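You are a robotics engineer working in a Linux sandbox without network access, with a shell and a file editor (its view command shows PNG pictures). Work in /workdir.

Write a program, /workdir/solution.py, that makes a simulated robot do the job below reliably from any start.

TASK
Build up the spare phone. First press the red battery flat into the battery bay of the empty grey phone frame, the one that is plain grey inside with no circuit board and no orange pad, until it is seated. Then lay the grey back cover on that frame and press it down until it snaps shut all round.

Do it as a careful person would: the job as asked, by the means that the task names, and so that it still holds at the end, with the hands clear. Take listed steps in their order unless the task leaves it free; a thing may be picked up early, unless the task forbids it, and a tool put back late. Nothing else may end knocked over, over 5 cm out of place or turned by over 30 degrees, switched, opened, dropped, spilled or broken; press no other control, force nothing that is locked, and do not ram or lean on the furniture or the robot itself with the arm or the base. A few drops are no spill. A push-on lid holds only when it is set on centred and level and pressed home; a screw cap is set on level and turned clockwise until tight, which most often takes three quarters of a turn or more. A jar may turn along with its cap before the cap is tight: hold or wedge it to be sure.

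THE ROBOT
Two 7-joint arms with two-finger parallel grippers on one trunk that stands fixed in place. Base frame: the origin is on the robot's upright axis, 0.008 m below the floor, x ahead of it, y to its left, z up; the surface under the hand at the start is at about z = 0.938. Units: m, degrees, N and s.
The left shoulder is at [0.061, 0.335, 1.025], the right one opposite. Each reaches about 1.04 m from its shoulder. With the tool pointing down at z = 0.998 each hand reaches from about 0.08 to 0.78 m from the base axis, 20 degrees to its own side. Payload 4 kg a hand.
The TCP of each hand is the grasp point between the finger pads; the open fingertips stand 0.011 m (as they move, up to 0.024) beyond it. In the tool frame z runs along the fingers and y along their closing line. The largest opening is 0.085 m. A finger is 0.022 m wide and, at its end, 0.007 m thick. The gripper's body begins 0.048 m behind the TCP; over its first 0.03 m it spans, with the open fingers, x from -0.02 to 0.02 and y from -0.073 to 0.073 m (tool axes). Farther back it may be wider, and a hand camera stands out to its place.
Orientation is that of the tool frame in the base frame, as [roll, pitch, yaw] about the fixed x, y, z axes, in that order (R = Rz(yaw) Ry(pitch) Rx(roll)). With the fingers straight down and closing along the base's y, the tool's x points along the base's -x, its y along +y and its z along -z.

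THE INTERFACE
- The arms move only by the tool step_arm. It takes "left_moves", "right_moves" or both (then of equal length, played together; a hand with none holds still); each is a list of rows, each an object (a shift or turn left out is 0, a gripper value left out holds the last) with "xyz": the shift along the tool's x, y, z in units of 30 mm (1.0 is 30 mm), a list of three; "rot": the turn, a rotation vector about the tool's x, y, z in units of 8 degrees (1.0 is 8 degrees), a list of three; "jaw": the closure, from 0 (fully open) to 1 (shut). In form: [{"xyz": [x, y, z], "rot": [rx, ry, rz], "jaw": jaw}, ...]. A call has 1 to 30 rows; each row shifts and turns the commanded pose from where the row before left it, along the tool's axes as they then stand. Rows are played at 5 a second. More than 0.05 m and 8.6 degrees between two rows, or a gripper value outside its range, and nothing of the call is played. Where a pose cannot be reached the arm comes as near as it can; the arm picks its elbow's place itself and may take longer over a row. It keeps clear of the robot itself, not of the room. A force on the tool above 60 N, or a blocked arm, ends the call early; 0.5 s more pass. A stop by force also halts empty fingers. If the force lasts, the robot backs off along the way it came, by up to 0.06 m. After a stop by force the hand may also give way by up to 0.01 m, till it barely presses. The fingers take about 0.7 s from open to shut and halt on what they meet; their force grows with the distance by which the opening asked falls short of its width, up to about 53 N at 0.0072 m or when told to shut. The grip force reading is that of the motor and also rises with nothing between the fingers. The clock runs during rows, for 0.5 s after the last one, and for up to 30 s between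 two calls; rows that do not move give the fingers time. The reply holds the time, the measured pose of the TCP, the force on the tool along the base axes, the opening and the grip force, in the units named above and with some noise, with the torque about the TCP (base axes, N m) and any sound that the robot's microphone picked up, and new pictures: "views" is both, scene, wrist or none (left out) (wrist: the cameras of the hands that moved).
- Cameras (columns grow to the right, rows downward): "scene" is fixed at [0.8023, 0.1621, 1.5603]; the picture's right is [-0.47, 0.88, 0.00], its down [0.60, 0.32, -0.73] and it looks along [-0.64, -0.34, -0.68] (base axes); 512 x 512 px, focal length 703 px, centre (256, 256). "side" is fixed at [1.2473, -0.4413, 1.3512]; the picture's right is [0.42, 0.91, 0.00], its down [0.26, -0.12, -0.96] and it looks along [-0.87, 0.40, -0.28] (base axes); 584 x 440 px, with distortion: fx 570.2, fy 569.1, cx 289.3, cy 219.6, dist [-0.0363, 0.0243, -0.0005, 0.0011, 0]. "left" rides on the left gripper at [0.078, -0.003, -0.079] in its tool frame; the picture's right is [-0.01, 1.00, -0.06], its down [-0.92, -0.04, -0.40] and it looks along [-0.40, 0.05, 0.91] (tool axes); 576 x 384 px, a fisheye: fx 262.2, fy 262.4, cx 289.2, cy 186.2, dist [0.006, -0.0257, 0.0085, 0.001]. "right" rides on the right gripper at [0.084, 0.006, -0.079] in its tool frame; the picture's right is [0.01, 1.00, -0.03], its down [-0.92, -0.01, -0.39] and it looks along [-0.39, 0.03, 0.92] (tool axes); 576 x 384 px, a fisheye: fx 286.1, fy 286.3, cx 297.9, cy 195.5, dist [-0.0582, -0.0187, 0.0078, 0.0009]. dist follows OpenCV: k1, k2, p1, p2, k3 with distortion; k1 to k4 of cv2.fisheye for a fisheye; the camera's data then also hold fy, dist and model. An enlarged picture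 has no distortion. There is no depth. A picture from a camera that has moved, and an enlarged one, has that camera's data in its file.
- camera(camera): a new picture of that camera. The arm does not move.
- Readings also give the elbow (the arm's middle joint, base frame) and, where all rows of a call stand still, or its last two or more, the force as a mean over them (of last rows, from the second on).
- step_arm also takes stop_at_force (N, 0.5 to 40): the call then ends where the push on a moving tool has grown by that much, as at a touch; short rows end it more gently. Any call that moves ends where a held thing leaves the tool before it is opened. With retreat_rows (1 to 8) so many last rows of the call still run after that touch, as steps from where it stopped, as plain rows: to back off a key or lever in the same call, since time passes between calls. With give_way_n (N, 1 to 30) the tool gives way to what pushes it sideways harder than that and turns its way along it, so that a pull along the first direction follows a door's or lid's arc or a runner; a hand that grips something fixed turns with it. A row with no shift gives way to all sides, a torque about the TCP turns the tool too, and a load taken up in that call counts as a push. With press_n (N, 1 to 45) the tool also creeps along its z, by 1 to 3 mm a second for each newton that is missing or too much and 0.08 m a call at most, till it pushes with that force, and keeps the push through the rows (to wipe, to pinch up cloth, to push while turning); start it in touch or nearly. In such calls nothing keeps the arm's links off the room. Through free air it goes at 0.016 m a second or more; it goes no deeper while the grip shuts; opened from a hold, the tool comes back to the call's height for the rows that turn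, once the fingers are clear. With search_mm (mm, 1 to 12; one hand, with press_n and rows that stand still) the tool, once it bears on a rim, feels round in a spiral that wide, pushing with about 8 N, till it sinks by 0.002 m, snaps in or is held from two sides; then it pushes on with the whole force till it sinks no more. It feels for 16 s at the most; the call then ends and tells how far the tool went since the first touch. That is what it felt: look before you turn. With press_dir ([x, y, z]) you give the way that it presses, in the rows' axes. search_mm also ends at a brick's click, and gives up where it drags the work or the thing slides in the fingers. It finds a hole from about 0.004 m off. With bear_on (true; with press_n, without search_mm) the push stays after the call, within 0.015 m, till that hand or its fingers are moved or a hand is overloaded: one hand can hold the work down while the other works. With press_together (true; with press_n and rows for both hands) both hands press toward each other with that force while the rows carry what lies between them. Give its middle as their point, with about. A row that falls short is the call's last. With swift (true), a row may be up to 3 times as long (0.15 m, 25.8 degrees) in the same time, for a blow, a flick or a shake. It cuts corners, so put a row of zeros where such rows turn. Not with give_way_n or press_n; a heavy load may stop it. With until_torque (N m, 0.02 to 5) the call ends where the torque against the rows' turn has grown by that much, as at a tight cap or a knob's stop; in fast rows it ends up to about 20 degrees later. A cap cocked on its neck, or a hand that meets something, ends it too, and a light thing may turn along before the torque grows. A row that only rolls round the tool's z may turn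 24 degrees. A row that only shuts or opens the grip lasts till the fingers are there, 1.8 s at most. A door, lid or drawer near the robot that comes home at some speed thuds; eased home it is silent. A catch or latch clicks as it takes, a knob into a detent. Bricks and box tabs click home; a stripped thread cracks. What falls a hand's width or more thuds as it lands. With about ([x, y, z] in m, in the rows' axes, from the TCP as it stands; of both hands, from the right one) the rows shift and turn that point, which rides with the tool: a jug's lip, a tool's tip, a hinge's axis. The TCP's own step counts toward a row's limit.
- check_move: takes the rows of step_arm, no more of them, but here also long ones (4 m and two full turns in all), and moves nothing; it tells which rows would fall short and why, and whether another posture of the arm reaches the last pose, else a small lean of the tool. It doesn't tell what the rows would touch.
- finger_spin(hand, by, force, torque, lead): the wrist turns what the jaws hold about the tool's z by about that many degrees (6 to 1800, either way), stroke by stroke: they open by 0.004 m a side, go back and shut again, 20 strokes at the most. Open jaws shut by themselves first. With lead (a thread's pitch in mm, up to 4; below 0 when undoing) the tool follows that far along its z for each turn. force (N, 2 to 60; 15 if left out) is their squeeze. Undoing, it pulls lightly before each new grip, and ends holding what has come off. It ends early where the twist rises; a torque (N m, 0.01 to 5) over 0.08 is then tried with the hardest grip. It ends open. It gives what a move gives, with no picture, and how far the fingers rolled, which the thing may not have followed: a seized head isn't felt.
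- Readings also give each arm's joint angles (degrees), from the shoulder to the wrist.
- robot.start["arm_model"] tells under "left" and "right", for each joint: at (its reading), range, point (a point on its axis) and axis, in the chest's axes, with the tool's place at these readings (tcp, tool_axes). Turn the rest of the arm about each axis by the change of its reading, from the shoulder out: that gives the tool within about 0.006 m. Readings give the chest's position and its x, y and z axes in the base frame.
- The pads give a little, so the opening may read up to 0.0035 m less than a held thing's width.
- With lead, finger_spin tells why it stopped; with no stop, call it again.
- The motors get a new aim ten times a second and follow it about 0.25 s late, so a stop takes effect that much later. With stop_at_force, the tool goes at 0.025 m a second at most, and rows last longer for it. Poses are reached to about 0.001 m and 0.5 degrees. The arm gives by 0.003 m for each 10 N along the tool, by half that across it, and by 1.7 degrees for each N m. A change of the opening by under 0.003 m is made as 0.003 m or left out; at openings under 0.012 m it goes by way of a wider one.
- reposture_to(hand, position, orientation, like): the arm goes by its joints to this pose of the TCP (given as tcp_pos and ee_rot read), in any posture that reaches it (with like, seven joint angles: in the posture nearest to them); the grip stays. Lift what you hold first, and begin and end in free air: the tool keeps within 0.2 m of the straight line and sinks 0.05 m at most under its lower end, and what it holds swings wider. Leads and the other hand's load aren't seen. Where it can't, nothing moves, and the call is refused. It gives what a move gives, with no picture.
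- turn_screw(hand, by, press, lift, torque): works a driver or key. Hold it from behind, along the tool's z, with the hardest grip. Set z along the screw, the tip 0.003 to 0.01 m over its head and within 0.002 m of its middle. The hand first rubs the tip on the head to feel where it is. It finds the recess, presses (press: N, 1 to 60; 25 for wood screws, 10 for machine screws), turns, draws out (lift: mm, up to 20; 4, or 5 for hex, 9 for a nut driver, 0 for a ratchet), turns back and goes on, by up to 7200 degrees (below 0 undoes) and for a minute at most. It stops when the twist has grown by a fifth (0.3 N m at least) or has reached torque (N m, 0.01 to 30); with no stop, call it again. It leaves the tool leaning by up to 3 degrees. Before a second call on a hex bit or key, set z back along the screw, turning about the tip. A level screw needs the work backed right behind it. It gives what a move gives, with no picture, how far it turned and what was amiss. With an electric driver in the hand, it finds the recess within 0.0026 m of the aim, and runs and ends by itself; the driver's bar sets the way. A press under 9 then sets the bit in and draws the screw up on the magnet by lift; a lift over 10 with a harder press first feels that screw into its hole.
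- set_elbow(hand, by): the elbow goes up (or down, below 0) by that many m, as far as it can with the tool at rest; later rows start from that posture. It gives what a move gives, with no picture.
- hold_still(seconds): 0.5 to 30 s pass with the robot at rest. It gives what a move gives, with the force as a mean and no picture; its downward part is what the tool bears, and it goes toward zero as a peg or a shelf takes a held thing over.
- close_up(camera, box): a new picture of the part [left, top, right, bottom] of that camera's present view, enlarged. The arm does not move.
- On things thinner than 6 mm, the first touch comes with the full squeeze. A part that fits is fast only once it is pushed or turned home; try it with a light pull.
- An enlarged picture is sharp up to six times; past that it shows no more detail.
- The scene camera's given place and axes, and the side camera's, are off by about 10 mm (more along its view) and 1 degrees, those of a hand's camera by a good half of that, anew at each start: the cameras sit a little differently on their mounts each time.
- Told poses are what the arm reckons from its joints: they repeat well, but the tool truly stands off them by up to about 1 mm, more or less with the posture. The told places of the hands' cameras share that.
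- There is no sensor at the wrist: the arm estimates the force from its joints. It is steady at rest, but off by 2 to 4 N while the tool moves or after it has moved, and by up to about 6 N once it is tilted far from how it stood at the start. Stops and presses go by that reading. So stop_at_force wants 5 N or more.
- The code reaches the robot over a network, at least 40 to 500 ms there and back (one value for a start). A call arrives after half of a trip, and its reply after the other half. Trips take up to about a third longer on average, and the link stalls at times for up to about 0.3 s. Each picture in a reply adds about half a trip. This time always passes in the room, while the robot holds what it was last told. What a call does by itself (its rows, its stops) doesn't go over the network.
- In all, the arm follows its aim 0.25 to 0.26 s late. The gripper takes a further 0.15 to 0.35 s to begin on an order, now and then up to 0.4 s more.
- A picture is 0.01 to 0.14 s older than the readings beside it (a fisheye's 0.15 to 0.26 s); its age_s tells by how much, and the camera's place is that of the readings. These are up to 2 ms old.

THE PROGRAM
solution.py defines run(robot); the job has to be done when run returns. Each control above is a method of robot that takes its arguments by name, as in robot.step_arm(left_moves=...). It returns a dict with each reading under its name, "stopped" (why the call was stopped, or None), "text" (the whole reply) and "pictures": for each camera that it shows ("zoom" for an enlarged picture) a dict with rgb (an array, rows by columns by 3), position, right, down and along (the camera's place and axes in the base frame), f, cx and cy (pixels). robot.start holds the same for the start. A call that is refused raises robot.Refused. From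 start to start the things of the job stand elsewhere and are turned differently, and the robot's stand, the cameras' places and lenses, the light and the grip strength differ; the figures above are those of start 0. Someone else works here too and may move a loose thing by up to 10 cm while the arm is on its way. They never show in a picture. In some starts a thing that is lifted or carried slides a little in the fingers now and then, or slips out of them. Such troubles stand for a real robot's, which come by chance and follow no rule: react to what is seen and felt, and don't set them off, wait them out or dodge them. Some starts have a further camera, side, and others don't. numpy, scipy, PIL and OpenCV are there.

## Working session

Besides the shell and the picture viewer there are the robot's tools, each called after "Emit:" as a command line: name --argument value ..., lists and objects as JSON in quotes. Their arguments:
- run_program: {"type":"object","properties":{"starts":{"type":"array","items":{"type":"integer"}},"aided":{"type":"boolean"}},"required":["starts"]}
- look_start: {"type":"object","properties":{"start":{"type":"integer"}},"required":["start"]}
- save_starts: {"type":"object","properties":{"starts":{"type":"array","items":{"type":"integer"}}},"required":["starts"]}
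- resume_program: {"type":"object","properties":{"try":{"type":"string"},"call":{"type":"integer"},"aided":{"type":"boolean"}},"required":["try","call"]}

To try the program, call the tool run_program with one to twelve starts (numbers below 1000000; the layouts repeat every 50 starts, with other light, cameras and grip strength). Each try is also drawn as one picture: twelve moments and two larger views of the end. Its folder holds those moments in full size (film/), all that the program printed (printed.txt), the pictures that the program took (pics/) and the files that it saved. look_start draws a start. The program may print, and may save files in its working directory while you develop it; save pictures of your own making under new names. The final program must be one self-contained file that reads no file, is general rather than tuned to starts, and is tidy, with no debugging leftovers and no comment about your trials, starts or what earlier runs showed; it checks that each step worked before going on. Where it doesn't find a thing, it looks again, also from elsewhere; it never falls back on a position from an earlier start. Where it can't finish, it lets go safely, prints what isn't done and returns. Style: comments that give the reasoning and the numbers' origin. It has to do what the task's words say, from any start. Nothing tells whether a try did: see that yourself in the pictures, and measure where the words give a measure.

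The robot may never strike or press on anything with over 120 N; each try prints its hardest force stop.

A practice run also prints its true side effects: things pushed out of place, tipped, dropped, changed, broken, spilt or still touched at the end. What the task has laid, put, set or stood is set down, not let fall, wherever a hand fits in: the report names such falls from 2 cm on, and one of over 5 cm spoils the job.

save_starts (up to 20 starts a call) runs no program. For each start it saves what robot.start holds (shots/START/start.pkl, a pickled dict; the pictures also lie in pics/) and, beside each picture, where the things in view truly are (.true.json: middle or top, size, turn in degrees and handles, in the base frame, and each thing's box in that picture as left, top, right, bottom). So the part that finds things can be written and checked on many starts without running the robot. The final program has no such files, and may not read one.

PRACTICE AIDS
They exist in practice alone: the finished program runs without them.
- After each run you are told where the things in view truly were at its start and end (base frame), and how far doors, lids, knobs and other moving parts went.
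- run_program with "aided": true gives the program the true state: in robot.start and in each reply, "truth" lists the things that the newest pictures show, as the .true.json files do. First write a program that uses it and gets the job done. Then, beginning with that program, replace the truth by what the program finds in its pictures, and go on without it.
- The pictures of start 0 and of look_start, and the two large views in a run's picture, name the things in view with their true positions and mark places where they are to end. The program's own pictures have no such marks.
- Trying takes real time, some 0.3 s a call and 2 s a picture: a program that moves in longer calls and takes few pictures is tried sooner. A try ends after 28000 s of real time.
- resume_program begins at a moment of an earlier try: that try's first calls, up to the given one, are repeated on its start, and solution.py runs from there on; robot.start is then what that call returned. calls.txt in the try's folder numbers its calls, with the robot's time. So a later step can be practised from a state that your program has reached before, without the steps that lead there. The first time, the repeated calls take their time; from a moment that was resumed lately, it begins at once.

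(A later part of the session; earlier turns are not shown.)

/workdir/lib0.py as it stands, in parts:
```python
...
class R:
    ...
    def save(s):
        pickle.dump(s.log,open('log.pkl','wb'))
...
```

Emit:
run_program --starts '[30,31,32,33,34,35,36,37,38,39]' --aided false

```text
start 30: the program ran to its end; ended at 268 s after 158 calls; force stops 0; side effects: none; picture: runs/040_start30/film.png
truly, at the start (base frame, m): spare phone frame middle [0.472, 0.07, 0.932], turned -66.0 degrees; grey back cover middle [0.525, -0.104, 0.933], turned 167.0 degrees; red phone battery middle [0.511, 0.206, 0.931], turned 73.0 degrees; battery bracket middle [0.68, -0.023, 0.936], turned to 0.0 degrees (shut 0.0, open 95.0); scrap shield can middle [0.661, 0.25, 0.938], turned 136.0 degrees; scrap shield can middle [0.667, 0.232, 0.938], turned -104.0 degrees; steel scrap dish middle [0.669, 0.243, 0.939], turned 136.0 degrees; black phone under repair middle [0.702, -0.028, 0.933], turned 138.0 degrees; green phone battery middle [0.715, -0.014, 0.933], turned 138.0 degrees; corroded green board middle [0.688, 0.339, 0.931], turned 179.0 degrees; cleaner start button middle [0.771, 0.299, 1.003], slid to -0.0 (shut 0.0, open 0.003); black back cover middle [0.71, -0.279, 0.933], turned -179.0 degrees; customer phone middle [0.71, -0.279, 0.932], turned -179.0 degrees
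truly, at the end (base frame, m): spare phone frame middle [0.474, 0.068, 0.932], turned -66.0 degrees; alcohol dispenser dish middle [0.661, -0.439, 1.015], slid to -0.0 (shut 0.0, open 0.005); alcohol dispenser middle [0.661, -0.439, 0.969], turned 73.0 degrees; corroded green board middle [0.688, 0.339, 0.931], turned 179.0 degrees; steel scrap dish middle [0.669, 0.243, 0.939], turned 136.0 degrees; cleaner start button middle [0.771, 0.299, 1.003], slid to -0.0 (shut 0.0, open 0.003); scrap shield can middle [0.667, 0.232, 0.938], turned -104.0 degrees; black back cover middle [0.71, -0.279, 0.933], turned -179.0 degrees; customer phone middle [0.71, -0.279, 0.932], turned -179.0 degrees
truly, parts that move: battery bracket turns from 0 (shut) to 95 (open) degrees: 0 at the start, 0 to 0 on the way, 0 at the end; cleaner start button slides from 0 (shut) to 3 (open) mm: -0 at the start, -0 to -0 on the way, -0 at the end; alcohol dispenser dish slides from 0 (shut) to 5 (open) mm: -0 at the start, -0 to -0 on the way, -0 at the end; hot plate dial turns from 0 (shut) to 90 (open) degrees: 0 at the start, 0 to 0 on the way, 0 at the end
The battery is pressed home, with a snap; its top is 5.7 to 5.7 mm above the table.
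Looking again: the cover slipped out of the fingers.
The cover is pressed home, with a snap; its top is 7.4 to 7.5 mm above the table.

start 31: the program ran to its end; ended at 278 s after 154 calls; force stops 0; side effects: none; picture: runs/040_start31/film.png
truly, at the start (base frame, m): spare phone frame middle [0.561, -0.039, 0.924], turned -151.0 degrees; red phone battery middle [0.492, 0.111, 0.923], turned 86.0 degrees; grey back cover middle [0.488, -0.223, 0.925], turned 166.0 degrees; scrap shield can middle [0.609, 0.069, 0.93], turned 158.0 degrees; steel scrap dish middle [0.619, 0.065, 0.931], turned 38.0 degrees; scrap shield can middle [0.621, 0.054, 0.93], turned -82.0 degrees; scrap shield can middle [0.628, 0.071, 0.93], turned 38.0 degrees; corroded green board middle [0.658, 0.239, 0.922], turned -166.0 degrees; cleaner start button middle [0.746, 0.201, 0.994], slid to -0.0 (shut 0.0, open 0.003); battery bracket middle [0.65, -0.116, 0.928], turned to 0.0 degrees (shut 0.0, open 95.0); hot plate dial middle [0.757, 0.029, 0.979], turned to 0.0 degrees (shut 0.0, open 90.0); black phone under repair middle [0.672, -0.123, 0.925], turned 134.0 degrees; green phone battery middle [0.686, -0.109, 0.925], turned 134.0 degrees; black back cover middle [0.675, -0.361, 0.925], turned -173.0 degrees; customer phone middle [0.675, -0.361, 0.924], turned -173.0 degrees; alcohol dispenser dish middle [0.626, -0.536, 1.007], slid to -0.0 (shut 0.0, open 0.005)
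truly, at the end (base frame, m): spare phone frame middle [0.467, -0.019, 0.924], turned -153.0 degrees; alcohol dispenser dish middle [0.626, -0.536, 1.007], slid to -0.0 (shut 0.0, open 0.005); alcohol dispenser middle [0.626, -0.536, 0.96], turned 43.0 degrees; black back cover middle [0.675, -0.361, 0.925], turned -173.0 degrees; customer phone middle [0.675, -0.361, 0.924], turned -173.0 degrees; corroded green board middle [0.658, 0.239, 0.922], turned -166.0 degrees; soldering iron lead middle [0.703, 0.672, 0.925]
truly, parts that move: cleaner start button slides from 0 (shut) to 3 (open) mm: -0 at the start, -0 to -0 on the way, -0 at the end; battery bracket turns from 0 (shut) to 95 (open) degrees: 0 at the start, 0 to 0 on the way, 0 at the end; hot plate dial turns from 0 (shut) to 90 (open) degrees: 0 at the start, 0 to 0 on the way, 0 at the end; alcohol dispenser dish slides from 0 (shut) to 5 (open) mm: -0 at the start, -0 to -0 on the way, -0 at the end; bracket screw turns from 0 (shut) to 720 (open) degrees: 0 at the start, 0 to 0 on the way, 0 at the end; cleaner lid turns from 0 (shut) to 100 (open) degrees: -0 at the start, -0 to -0 on the way, -0 at the end
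The battery is pressed home, with a snap; its top is 5.3 to 5.4 mm above the table.
The cover is pressed home, with a snap; its top is 7.1 to 7.3 mm above the table.

start 32: the program ran to its end; ended at 396 s after 222 calls; force stops 0; side effects: none; picture: runs/040_start32/film.png
truly, at the start (base frame, m): spare phone frame middle [0.474, -0.047, 0.924], turned -69.0 degrees; grey back cover middle [0.503, -0.271, 0.925], turned 163.0 degrees; red phone battery middle [0.504, 0.058, 0.923], turned 88.0 degrees; bracket screw middle [0.642, -0.194, 0.929], turned to 0.0 degrees (shut 0.0, open 720.0); battery bracket middle [0.654, -0.184, 0.928], turned to 0.0 degrees (shut 0.0, open 95.0); scrap shield can middle [0.649, 0.057, 0.929], turned 130.0 degrees; scrap shield can middle [0.653, 0.039, 0.929], turned -110.0 degrees; steel scrap dish middle [0.656, 0.049, 0.931], turned 130.0 degrees; black phone under repair middle [0.676, -0.192, 0.924], turned 130.0 degrees; scrap shield can middle [0.667, 0.051, 0.929], turned 10.0 degrees; green phone battery middle [0.691, -0.179, 0.925], turned 130.0 degrees; black back cover middle [0.655, -0.436, 0.925], turned 163.0 degrees; customer phone middle [0.655, -0.436, 0.924], turned 163.0 degrees; corroded green board middle [0.692, 0.186, 0.922], turned 168.0 degrees; alcohol dispenser dish middle [0.599, -0.597, 1.007], slid to -0.0 (shut 0.0, open 0.005)
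truly, at the end (base frame, m): spare phone frame middle [0.48, -0.11, 0.924], turned -64.0 degrees; alcohol dispenser dish middle [0.599, -0.597, 1.007], slid to -0.0 (shut 0.0, open 0.005); alcohol dispenser middle [0.599, -0.597, 0.96], turned 99.0 degrees; black back cover middle [0.655, -0.436, 0.925], turned 163.0 degrees; customer phone middle [0.655, -0.436, 0.924], turned 163.0 degrees; phone middle frame middle [0.785, -0.428, 0.933], turned 178.0 degrees; bracket screw middle [0.642, -0.194, 0.929], turned to 0.0 degrees (shut 0.0, open 720.0); blue opening pick middle [0.796, -0.524, 0.931], turned 105.0 degrees; soldering iron lead middle [0.771, 0.598, 0.925]; battery bracket middle [0.654, -0.184, 0.928], turned to 0.0 degrees (shut 0.0, open 95.0); red phone battery middle [0.462, -0.119, 0.925], turned -65.0 degrees
truly, parts that move: bracket screw turns from 0 (shut) to 720 (open) degrees: 0 at the start, 0 to 0 on the way, 0 at the end; battery bracket turns from 0 (shut) to 95 (open) degrees: 0 at the start, 0 to 0 on the way, 0 at the end; alcohol dispenser dish slides from 0 (shut) to 5 (open) mm: -0 at the start, -0 to -0 on the way, -0 at the end; cleaner start button slides from 0 (shut) to 3 (open) mm: -0 at the start, -0 to -0 on the way, -0 at the end; hot plate dial turns from 0 (shut) to 90 (open) degrees: 0 at the start, 0 to 0 on the way, 0 at the end
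The battery is pressed home, with a snap; its top is 5.6 to 5.6 mm above the table.
Looking again: the cover slipped out of the fingers.
Looking again: the cover is no longer where it was.
The cover is pressed home, with a snap; its top is 7.5 to 7.8 mm above the table.

start 33: the program ran to its end; ended at 332 s after 181 calls; force stops 0; side effects: none; picture: runs/040_start33/film.png
truly, at the start (base frame, m): spare phone frame middle [0.528, 0.076, 0.928], turned -99.0 degrees; grey back cover middle [0.49, -0.133, 0.929], turned -160.0 degrees; red phone battery middle [0.431, 0.197, 0.927], turned 97.0 degrees; scrap shield can middle [0.562, 0.224, 0.934], turned -170.0 degrees; steel scrap dish middle [0.572, 0.226, 0.935], turned 70.0 degrees; scrap shield can middle [0.576, 0.236, 0.934], turned 70.0 degrees; scrap shield can middle [0.58, 0.217, 0.934], turned -50.0 degrees; battery bracket middle [0.645, -0.03, 0.932], turned to 0.0 degrees (shut 0.0, open 95.0); corroded green board middle [0.608, 0.339, 0.926], turned -168.0 degrees; black back cover middle [0.688, -0.239, 0.929], turned -179.0 degrees; black phone under repair middle [0.664, -0.018, 0.929], turned -177.0 degrees; customer phone middle [0.688, -0.239, 0.928], turned -179.0 degrees; cleaner start button middle [0.698, 0.317, 0.998], slid to -0.0 (shut 0.0, open 0.003); green phone battery middle [0.663, 0.002, 0.929], turned -177.0 degrees; hot plate dial middle [0.725, 0.146, 0.983], turned to 0.0 degrees (shut 0.0, open 90.0); alcohol dispenser dish middle [0.682, -0.397, 1.011], slid to -0.0 (shut 0.0, open 0.005)
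truly, at the end (base frame, m): spare phone frame middle [0.531, 0.075, 0.928], turned -99.0 degrees; alcohol dispenser dish middle [0.682, -0.397, 1.011], slid to -0.0 (shut 0.0, open 0.005); alcohol dispenser middle [0.682, -0.397, 0.964], turned 123.0 degrees; corroded green board middle [0.608, 0.339, 0.926], turned -168.0 degrees; cleaner start button middle [0.698, 0.317, 0.998], slid to -0.0 (shut 0.0, open 0.003); scrap shield can middle [0.576, 0.236, 0.934], turned 70.0 degrees; scrap shield can middle [0.562, 0.224, 0.934], turned -170.0 degrees; steel scrap dish middle [0.572, 0.226, 0.935], turned 70.0 degrees; scrap shield can middle [0.58, 0.217, 0.934], turned -50.0 degrees; phone power key middle [0.651, -0.26, 0.928], slid to -0.0 (shut 0.0, open 0.001); cleaner lid middle [0.806, 0.367, 1.021], turned to -0.0 degrees (shut 0.0, open 100.0); ultrasonic cleaner middle [0.781, 0.364, 0.971], turned -85.0 degrees; black back cover middle [0.688, -0.239, 0.929], turned -179.0 degrees; customer phone middle [0.688, -0.239, 0.928], turned -179.0 degrees; soldering iron lead middle [0.608, 0.781, 0.929]
truly, parts that move: battery bracket turns from 0 (shut) to 95 (open) degrees: 0 at the start, 0 to 0 on the way, 0 at the end; cleaner start button slides from 0 (shut) to 3 (open) mm: -0 at the start, -0 to -0 on the way, -0 at the end; hot plate dial turns from 0 (shut) to 90 (open) degrees: 0 at the start, 0 to 0 on the way, 0 at the end; alcohol dispenser dish slides from 0 (shut) to 5 (open) mm: -0 at the start, -0 to -0 on the way, -0 at the end; phone power key slides from 0 (shut) to 1 (open) mm: -0 at the start, -0 to -0 on the way, -0 at the end; curing lamp button slides from 0 (shut) to 3 (open) mm: -0 at the start, -0 to -0 on the way, -0 at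 the end; cleaner lid turns from 0 (shut) to 100 (open) degrees: -0 at the start, -0 to -0 on the way, -0 at the end
The battery is pressed home, with a snap; its top is 5.8 to 6.0 mm above the table.
The cover is pressed home, with a snap; its top is 7.7 to 7.9 mm above the table.

start 34: the program ran to its end; ended at 299 s after 166 calls; force stops 0; side effects: none; picture: runs/040_start34/film.png
truly, at the start (base frame, m): spare phone frame middle [0.526, 0.021, 0.936], turned -101.0 degrees; red phone battery middle [0.501, 0.14, 0.935], turned 87.0 degrees; grey back cover middle [0.549, -0.168, 0.937], turned -172.0 degrees; scrap shield can middle [0.664, 0.126, 0.941], turned -133.0 degrees; scrap shield can middle [0.668, 0.144, 0.941], turned 107.0 degrees; steel scrap dish middle [0.671, 0.134, 0.943], turned 107.0 degrees; bracket screw middle [0.679, -0.087, 0.941], turned to 0.0 degrees (shut 0.0, open 720.0); scrap shield can middle [0.682, 0.131, 0.941], turned -13.0 degrees; battery bracket middle [0.688, -0.075, 0.94], turned to 0.0 degrees (shut 0.0, open 95.0); corroded green board middle [0.681, 0.289, 0.934], turned 176.0 degrees; black phone under repair middle [0.711, -0.079, 0.936], turned 141.0 degrees; green phone battery middle [0.724, -0.063, 0.937], turned 141.0 degrees; cleaner start button middle [0.773, 0.251, 1.006], slid to -0.0 (shut 0.0, open 0.003); black back cover middle [0.724, -0.32, 0.937], turned 173.0 degrees; customer phone middle [0.724, -0.32, 0.936], turned 173.0 degrees; hot plate dial middle [0.791, 0.08, 0.991], turned to 0.0 degrees (shut 0.0, open 90.0)
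truly, at the end (base frame, m): spare phone frame middle [0.527, 0.02, 0.936], turned -101.0 degrees; alcohol dispenser dish middle [0.697, -0.5, 1.019], slid to -0.0 (shut 0.0, open 0.005); alcohol dispenser middle [0.697, -0.5, 0.972], turned 56.0 degrees; corroded green board middle [0.681, 0.289, 0.934], turned 176.0 degrees; black back cover middle [0.724, -0.32, 0.937], turned 173.0 degrees; customer phone middle [0.724, -0.32, 0.936], turned 173.0 degrees; cleaner start button middle [0.773, 0.251, 1.006], slid to -0.0 (shut 0.0, open 0.003); soldering iron lead middle [0.711, 0.72, 0.937]
truly, parts that move: bracket screw turns from 0 (shut) to 720 (open) degrees: 0 at the start, 0 to 0 on the way, 0 at the end; battery bracket turns from 0 (shut) to 95 (open) degrees: 0 at the start, 0 to 0 on the way, 0 at the end; cleaner start button slides from 0 (shut) to 3 (open) mm: -0 at the start, -0 to -0 on the way, -0 at the end; hot plate dial turns from 0 (shut) to 90 (open) degrees: 0 at the start, 0 to 0 on the way, 0 at the end; alcohol dispenser dish slides from 0 (shut) to 5 (open) mm: -0 at the start, -0 to -0 on the way, -0 at the end
The battery is pressed home, with a snap; its top is 5.9 to 6.0 mm above the table.
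The cover is pressed home, with a snap; its top is 7.2 to 7.6 mm above the table.

start 35: the program ran to its end; ended at 299 s after 145 calls; force stops 0; side effects: none; picture: runs/040_start35/film.png
truly, at the start (base frame, m): spare phone frame middle [0.481, 0.104, 0.927], turned -75.0 degrees; red phone battery middle [0.484, 0.201, 0.926], turned 96.0 degrees; grey back cover middle [0.531, -0.129, 0.928], turned -169.0 degrees; scrap shield can middle [0.651, 0.202, 0.933], turned 135.0 degrees; scrap shield can middle [0.656, 0.184, 0.933], turned -105.0 degrees; steel scrap dish middle [0.659, 0.195, 0.934], turned 135.0 degrees; scrap shield can middle [0.67, 0.198, 0.933], turned 15.0 degrees; corroded green board middle [0.663, 0.345, 0.926], turned -161.0 degrees; cleaner start button middle [0.755, 0.3, 0.998], slid to -0.0 (shut 0.0, open 0.003); battery bracket middle [0.686, -0.044, 0.931], turned to 0.0 degrees (shut 0.0, open 95.0); black phone under repair middle [0.706, -0.032, 0.928], turned -179.0 degrees; green phone battery middle [0.706, -0.012, 0.928], turned -179.0 degrees; hot plate dial middle [0.775, 0.129, 0.982], turned to 0.0 degrees (shut 0.0, open 90.0)
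truly, at the end (base frame, m): spare phone frame middle [0.484, 0.101, 0.927], turned -75.0 degrees; alcohol dispenser dish middle [0.732, -0.419, 1.01], slid to -0.0 (shut 0.0, open 0.005); corroded green board middle [0.663, 0.345, 0.926], turned -161.0 degrees; alcohol dispenser middle [0.732, -0.419, 0.964], turned 140.0 degrees; cleaner start button middle [0.755, 0.3, 0.998], slid to -0.0 (shut 0.0, open 0.003); black back cover middle [0.707, -0.264, 0.928], turned 167.0 degrees; scrap shield can middle [0.651, 0.202, 0.933], turned 135.0 degrees; customer phone middle [0.707, -0.264, 0.927], turned 167.0 degrees; steel scrap dish middle [0.659, 0.195, 0.934], turned 135.0 degrees; scrap shield can middle [0.67, 0.198, 0.933], turned 15.0 degrees; scrap shield can middle [0.656, 0.184, 0.933], turned -105.0 degrees
truly, parts that move: cleaner start button slides from 0 (shut) to 3 (open) mm: -0 at the start, -0 to -0 on the way, -0 at the end; battery bracket turns from 0 (shut) to 95 (open) degrees: 0 at the start, 0 to 0 on the way, 0 at the end; hot plate dial turns from 0 (shut) to 90 (open) degrees: 0 at the start, 0 to 0 on the way, 0 at the end; alcohol dispenser dish slides from 0 (shut) to 5 (open) mm: -0 at the start, -0 to -0 on the way, -0 at the end; bracket screw turns from 0 (shut) to 720 (open) degrees: 0 at the start, 0 to 0 on the way, 0 at the end; phone power key slides from 0 (shut) to 1 (open) mm: -0 at the start, -0 to -0 on the way, -0 at the end; curing lamp button slides from 0 (shut) to 3 (open) mm: -0 at the start, -0 to -0 on the way, -0 at the end
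Looking again: the battery slipped out of the fingers.
The battery is pressed home, with a snap; its top is 5.6 to 5.7 mm above the table.
The cover is pressed home, with a snap; its top is 7.5 to 7.5 mm above the table.

start 36: the program ran to its end; ended at 306 s after 170 calls; force stops 0; side effects: none; picture: runs/040_start36/film.png
truly, at the start (base frame, m): spare phone frame middle [0.469, 0.0, 0.937], turned -65.0 degrees; grey back cover middle [0.506, -0.217, 0.938], turned -167.0 degrees; red phone battery middle [0.508, 0.122, 0.936], turned 80.0 degrees; battery bracket middle [0.665, -0.122, 0.941], turned to 0.0 degrees (shut 0.0, open 95.0); black phone under repair middle [0.687, -0.128, 0.938], turned 135.0 degrees; green phone battery middle [0.701, -0.114, 0.938], turned 135.0 degrees; black back cover middle [0.661, -0.381, 0.938], turned 178.0 degrees; customer phone middle [0.661, -0.381, 0.937], turned 178.0 degrees; scrap shield can middle [0.66, 0.083, 0.943], turned -170.0 degrees; steel scrap dish middle [0.671, 0.085, 0.944], turned 70.0 degrees; scrap shield can middle [0.674, 0.095, 0.943], turned 70.0 degrees; scrap shield can middle [0.678, 0.077, 0.943], turned -50.0 degrees; alcohol dispenser dish middle [0.615, -0.538, 1.02], slid to -0.0 (shut 0.0, open 0.005); hot plate dial middle [0.776, 0.012, 0.992], turned to 0.0 degrees (shut 0.0, open 90.0); alcohol dispenser middle [0.615, -0.538, 0.973], turned 135.0 degrees; phone middle frame middle [0.79, -0.369, 0.946], turned 178.0 degrees
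truly, at the end (base frame, m): spare phone frame middle [0.472, -0.001, 0.937], turned -65.0 degrees; alcohol dispenser dish middle [0.615, -0.538, 1.02], slid to -0.0 (shut 0.0, open 0.005); alcohol dispenser middle [0.615, -0.538, 0.973], turned 135.0 degrees; black back cover middle [0.661, -0.381, 0.938], turned 178.0 degrees; customer phone middle [0.661, -0.381, 0.937], turned 178.0 degrees; blue opening pick middle [0.801, -0.464, 0.944], turned 105.0 degrees; corroded green board middle [0.7, 0.23, 0.936], turned 165.0 degrees; phone middle frame middle [0.79, -0.369, 0.946], turned 178.0 degrees
truly, parts that move: battery bracket turns from 0 (shut) to 95 (open) degrees: 0 at the start, 0 to 0 on the way, 0 at the end; alcohol dispenser dish slides from 0 (shut) to 5 (open) mm: -0 at the start, -0 to -0 on the way, -0 at the end; hot plate dial turns from 0 (shut) to 90 (open) degrees: 0 at the start, 0 to 0 on the way, 0 at the end; cleaner start button slides from 0 (shut) to 3 (open) mm: -0 at the start, -0 to -0 on the way, -0 at the end; bracket screw turns from 0 (shut) to 720 (open) degrees: 0 at the start, 0 to 0 on the way, 0 at the end
The battery is pressed home, with a snap; its top is 5.6 to 5.7 mm above the table.
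The cover is pressed home, with a snap; its top is 7.7 to 7.8 mm above the table.

start 37: the program ran to its end; ended at 246 s after 144 calls; force stops 0; side effects: none; picture: runs/040_start37/film.png
truly, at the start (base frame, m): spare phone frame middle [0.395, 0.021, 0.938], turned 50.0 degrees; grey back cover middle [0.432, -0.185, 0.939], turned 175.0 degrees; red phone battery middle [0.434, 0.146, 0.937], turned 96.0 degrees; scrap shield can middle [0.551, 0.158, 0.944], turned -178.0 degrees; steel scrap dish middle [0.562, 0.159, 0.945], turned 62.0 degrees; scrap shield can middle [0.568, 0.169, 0.944], turned 62.0 degrees; scrap shield can middle [0.568, 0.15, 0.944], turned -58.0 degrees; battery bracket middle [0.611, -0.108, 0.942], turned to 0.0 degrees (shut 0.0, open 95.0); black phone under repair middle [0.631, -0.097, 0.939], turned -180.0 degrees; green phone battery middle [0.631, -0.077, 0.939], turned -180.0 degrees; corroded green board middle [0.614, 0.258, 0.937], turned -173.0 degrees; cleaner start button middle [0.699, 0.223, 1.009], slid to -0.0 (shut 0.0, open 0.003); black back cover middle [0.61, -0.333, 0.939], turned 172.0 degrees; customer phone middle [0.61, -0.333, 0.938], turned 172.0 degrees; hot plate dial middle [0.704, 0.05, 0.993], turned to 0.0 degrees (shut 0.0, open 90.0); black spudger middle [0.755, -0.119, 0.938], turned 37.0 degrees
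truly, at the end (base frame, m): spare phone frame middle [0.396, 0.02, 0.938], turned 50.0 degrees; alcohol dispenser dish middle [0.577, -0.518, 1.021], slid to -0.0 (shut 0.0, open 0.005); alcohol dispenser middle [0.577, -0.518, 0.975], turned 143.0 degrees; black back cover middle [0.61, -0.333, 0.939], turned 172.0 degrees; customer phone middle [0.61, -0.333, 0.938], turned 172.0 degrees; corroded green board middle [0.614, 0.258, 0.937], turned -173.0 degrees; blue opening pick middle [0.756, -0.424, 0.946], turned 108.0 degrees; cleaner start button middle [0.699, 0.223, 1.009], slid to -0.0 (shut 0.0, open 0.003); soldering iron lead middle [0.67, 0.695, 0.94]; phone middle frame middle [0.74, -0.329, 0.948], turned -179.0 degrees; scrap shield can middle [0.568, 0.169, 0.944], turned 62.0 degrees; curing lamp button middle [0.805, 0.38, 1.005], slid to -0.0 (shut 0.0, open 0.003); scrap shield can middle [0.551, 0.158, 0.944], turned -178.0 degrees; steel scrap dish middle [0.562, 0.159, 0.945], turned 62.0 degrees; scrap shield can middle [0.568, 0.15, 0.944], turned -58.0 degrees; small green antenna board middle [0.753, -0.261, 0.95], turned -179.0 degrees
truly, parts that move: battery bracket turns from 0 (shut) to 95 (open) degrees: 0 at the start, 0 to 0 on the way, 0 at the end; cleaner start button slides from 0 (shut) to 3 (open) mm: -0 at the start, -0 to -0 on the way, -0 at the end; hot plate dial turns from 0 (shut) to 90 (open) degrees: 0 at the start, 0 to 0 on the way, 0 at the end; alcohol dispenser dish slides from 0 (shut) to 5 (open) mm: -0 at the start, -0 to -0 on the way, -0 at the end; curing lamp button slides from 0 (shut) to 3 (open) mm: -0 at the start, -0 to -0 on the way, -0 at the end
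The battery is pressed home, with a snap; its top is 5.5 to 5.7 mm above the table.
The cover is pressed home, with a snap; its top is 7.2 to 7.4 mm above the table.

start 38: the program ran to its end; ended at 336 s after 213 calls; force stops 0; side effects: none; picture: runs/040_start38/film.png
truly, at the start (base frame, m): spare phone frame middle [0.535, 0.036, 0.937], turned -118.0 degrees; red phone battery middle [0.431, 0.159, 0.936], turned 99.0 degrees; grey back cover middle [0.499, -0.153, 0.938], turned 173.0 degrees; scrap shield can middle [0.617, 0.131, 0.942], turned 124.0 degrees; scrap shield can middle [0.618, 0.112, 0.942], turned -116.0 degrees; steel scrap dish middle [0.623, 0.122, 0.944], turned 124.0 degrees; scrap shield can middle [0.634, 0.123, 0.942], turned 4.0 degrees; corroded green board middle [0.607, 0.318, 0.935], turned -179.0 degrees; battery bracket middle [0.649, -0.074, 0.941], turned to 0.0 degrees (shut 0.0, open 95.0); cleaner start button middle [0.697, 0.277, 1.007], slid to -0.0 (shut 0.0, open 0.003); black phone under repair middle [0.668, -0.061, 0.937], turned -175.0 degrees; green phone battery middle [0.667, -0.042, 0.938], turned -175.0 degrees; hot plate dial middle [0.728, 0.108, 0.992], turned to 0.0 degrees (shut 0.0, open 90.0); black back cover middle [0.699, -0.285, 0.938], turned -170.0 degrees; customer phone middle [0.699, -0.285, 0.937], turned -170.0 degrees; alcohol dispenser dish middle [0.682, -0.444, 1.02], slid to -0.0 (shut 0.0, open 0.005)
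truly, at the end (base frame, m): spare phone frame middle [0.537, 0.033, 0.937], turned -118.0 degrees; alcohol dispenser dish middle [0.682, -0.444, 1.02], slid to -0.0 (shut 0.0, open 0.005); alcohol dispenser middle [0.682, -0.444, 0.973], turned 153.0 degrees; corroded green board middle [0.607, 0.318, 0.935], turned -179.0 degrees; cleaner start button middle [0.697, 0.277, 1.007], slid to -0.0 (shut 0.0, open 0.003); black back cover middle [0.699, -0.285, 0.938], turned -170.0 degrees; soldering iron lead middle [0.599, 0.74, 0.938]; customer phone middle [0.699, -0.285, 0.937], turned -170.0 degrees; cleaner lid middle [0.805, 0.329, 1.03], turned to -0.0 degrees (shut 0.0, open 100.0); ultrasonic cleaner middle [0.779, 0.327, 0.98], turned -84.0 degrees; curing lamp tray middle [0.811, 0.491, 0.947], slid to 0.0 (shut 0.0, open 0.175); battery charger middle [0.781, 0.624, 0.944], turned -84.0 degrees
truly, parts that move: battery bracket turns from 0 (shut) to 95 (open) degrees: 0 at the start, 0 to 0 on the way, 0 at the end; cleaner start button slides from 0 (shut) to 3 (open) mm: -0 at the start, -0 to -0 on the way, -0 at the end; hot plate dial turns from 0 (shut) to 90 (open) degrees: 0 at the start, 0 to 0 on the way, 0 at the end; alcohol dispenser dish slides from 0 (shut) to 5 (open) mm: -0 at the start, -0 to -0 on the way, -0 at the end; cleaner lid turns from 0 (shut) to 100 (open) degrees: -0 at the start, -0 to -0 on the way, -0 at the end; curing lamp button slides from 0 (shut) to 3 (open) mm: -0 at the start, -0 to -0 on the way, -0 at the end; curing lamp tray slides from 0 (shut) to 175 (open) mm: 0 at the start, 0 to 0 on the way, 0 at the end
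Looking again: the battery slipped out of the fingers.
Looking again: the battery slipped out of the fingers.
Looking again: the battery slipped out of the fingers.
Looking again: the battery had to be pushed to a better place.
The battery is pressed home, with a snap; its top is 5.8 to 5.9 mm above the table.
The cover is pressed home, with a snap; its top is 7.4 to 7.7 mm above the table.

start 39: the program ran to its end; ended at 340 s after 165 calls; force stops 0; side effects: none; picture: runs/040_start39/film.png
truly, at the start (base frame, m): spare phone frame middle [0.432, 0.009, 0.937], turned 86.0 degrees; red phone battery middle [0.489, 0.094, 0.936], turned 96.0 degrees; grey back cover middle [0.471, -0.226, 0.938], turned -180.0 degrees; scrap shield can middle [0.664, 0.115, 0.943], turned 154.0 degrees; scrap shield can middle [0.675, 0.099, 0.943], turned -86.0 degrees; steel scrap dish middle [0.674, 0.11, 0.944], turned 34.0 degrees; scrap shield can middle [0.683, 0.116, 0.943], turned 34.0 degrees; corroded green board middle [0.691, 0.201, 0.935], turned 178.0 degrees; battery bracket middle [0.654, -0.175, 0.941], turned to 0.0 degrees (shut 0.0, open 95.0); cleaner start button middle [0.77, 0.16, 1.007], slid to -0.0 (shut 0.0, open 0.003); hot plate dial middle [0.764, -0.013, 0.992], turned to 0.0 degrees (shut 0.0, open 90.0); black phone under repair middle [0.676, -0.169, 0.938], turned 167.0 degrees
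truly, at the end (base frame, m): spare phone frame middle [0.433, 0.009, 0.937], turned 86.0 degrees; alcohol dispenser dish middle [0.595, -0.544, 1.02], slid to -0.0 (shut 0.0, open 0.005); alcohol dispenser middle [0.595, -0.544, 0.973], turned 130.0 degrees; black back cover middle [0.646, -0.388, 0.938], turned 165.0 degrees; customer phone middle [0.646, -0.388, 0.937], turned 165.0 degrees; blue opening pick middle [0.784, -0.489, 0.944], turned 104.0 degrees; phone middle frame middle [0.775, -0.394, 0.946], turned 177.0 degrees; battery bracket middle [0.654, -0.175, 0.941], turned to 0.0 degrees (shut 0.0, open 95.0); soldering iron lead middle [0.772, 0.633, 0.938]; small green antenna board middle [0.792, -0.326, 0.948], turned 177.0 degrees; corroded green board middle [0.691, 0.201, 0.935], turned 178.0 degrees
truly, parts that move: battery bracket turns from 0 (shut) to 95 (open) degrees: 0 at the start, 0 to 0 on the way, 0 at the end; cleaner start button slides from 0 (shut) to 3 (open) mm: -0 at the start, -0 to -0 on the way, -0 at the end; hot plate dial turns from 0 (shut) to 90 (open) degrees: 0 at the start, 0 to 0 on the way, 0 at the end; alcohol dispenser dish slides from 0 (shut) to 5 (open) mm: -0 at the start, -0 to -0 on the way, -0 at the end; cleaner lid turns from 0 (shut) to 100 (open) degrees: -0 at the start, -0 to -0 on the way, -0 at the end
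The battery is pressed home, with a snap; its top is 5.7 to 5.9 mm above the table.
The cover is pressed home, with a snap; its top is 7.5 to 7.5 mm above the table.
```

```bash
cd /workdir && cat > ends.py <<'E'
import sys,glob
from PIL import Image, ImageDraw
ds=sorted(glob.glob(f'runs/{sys.argv[1]}_start*'))
M=Image.new('RGB',(2000,400*((len(ds)+4)//5)))
for i,d in enumerate(ds):
    im=Image.open(sorted(glob.glob(d+'/film/*.png'))[-1]).convert('RGB').crop((120,0,520,400))
    ImageDraw.Draw(im).text((5,5),d.split('start')[1],fill='yellow'); M.paste(im,(i%5*400,i//5*400))
M.save('/tmp/ends.png')
E
python3 ends.py 040
```

```text
(no output)
```

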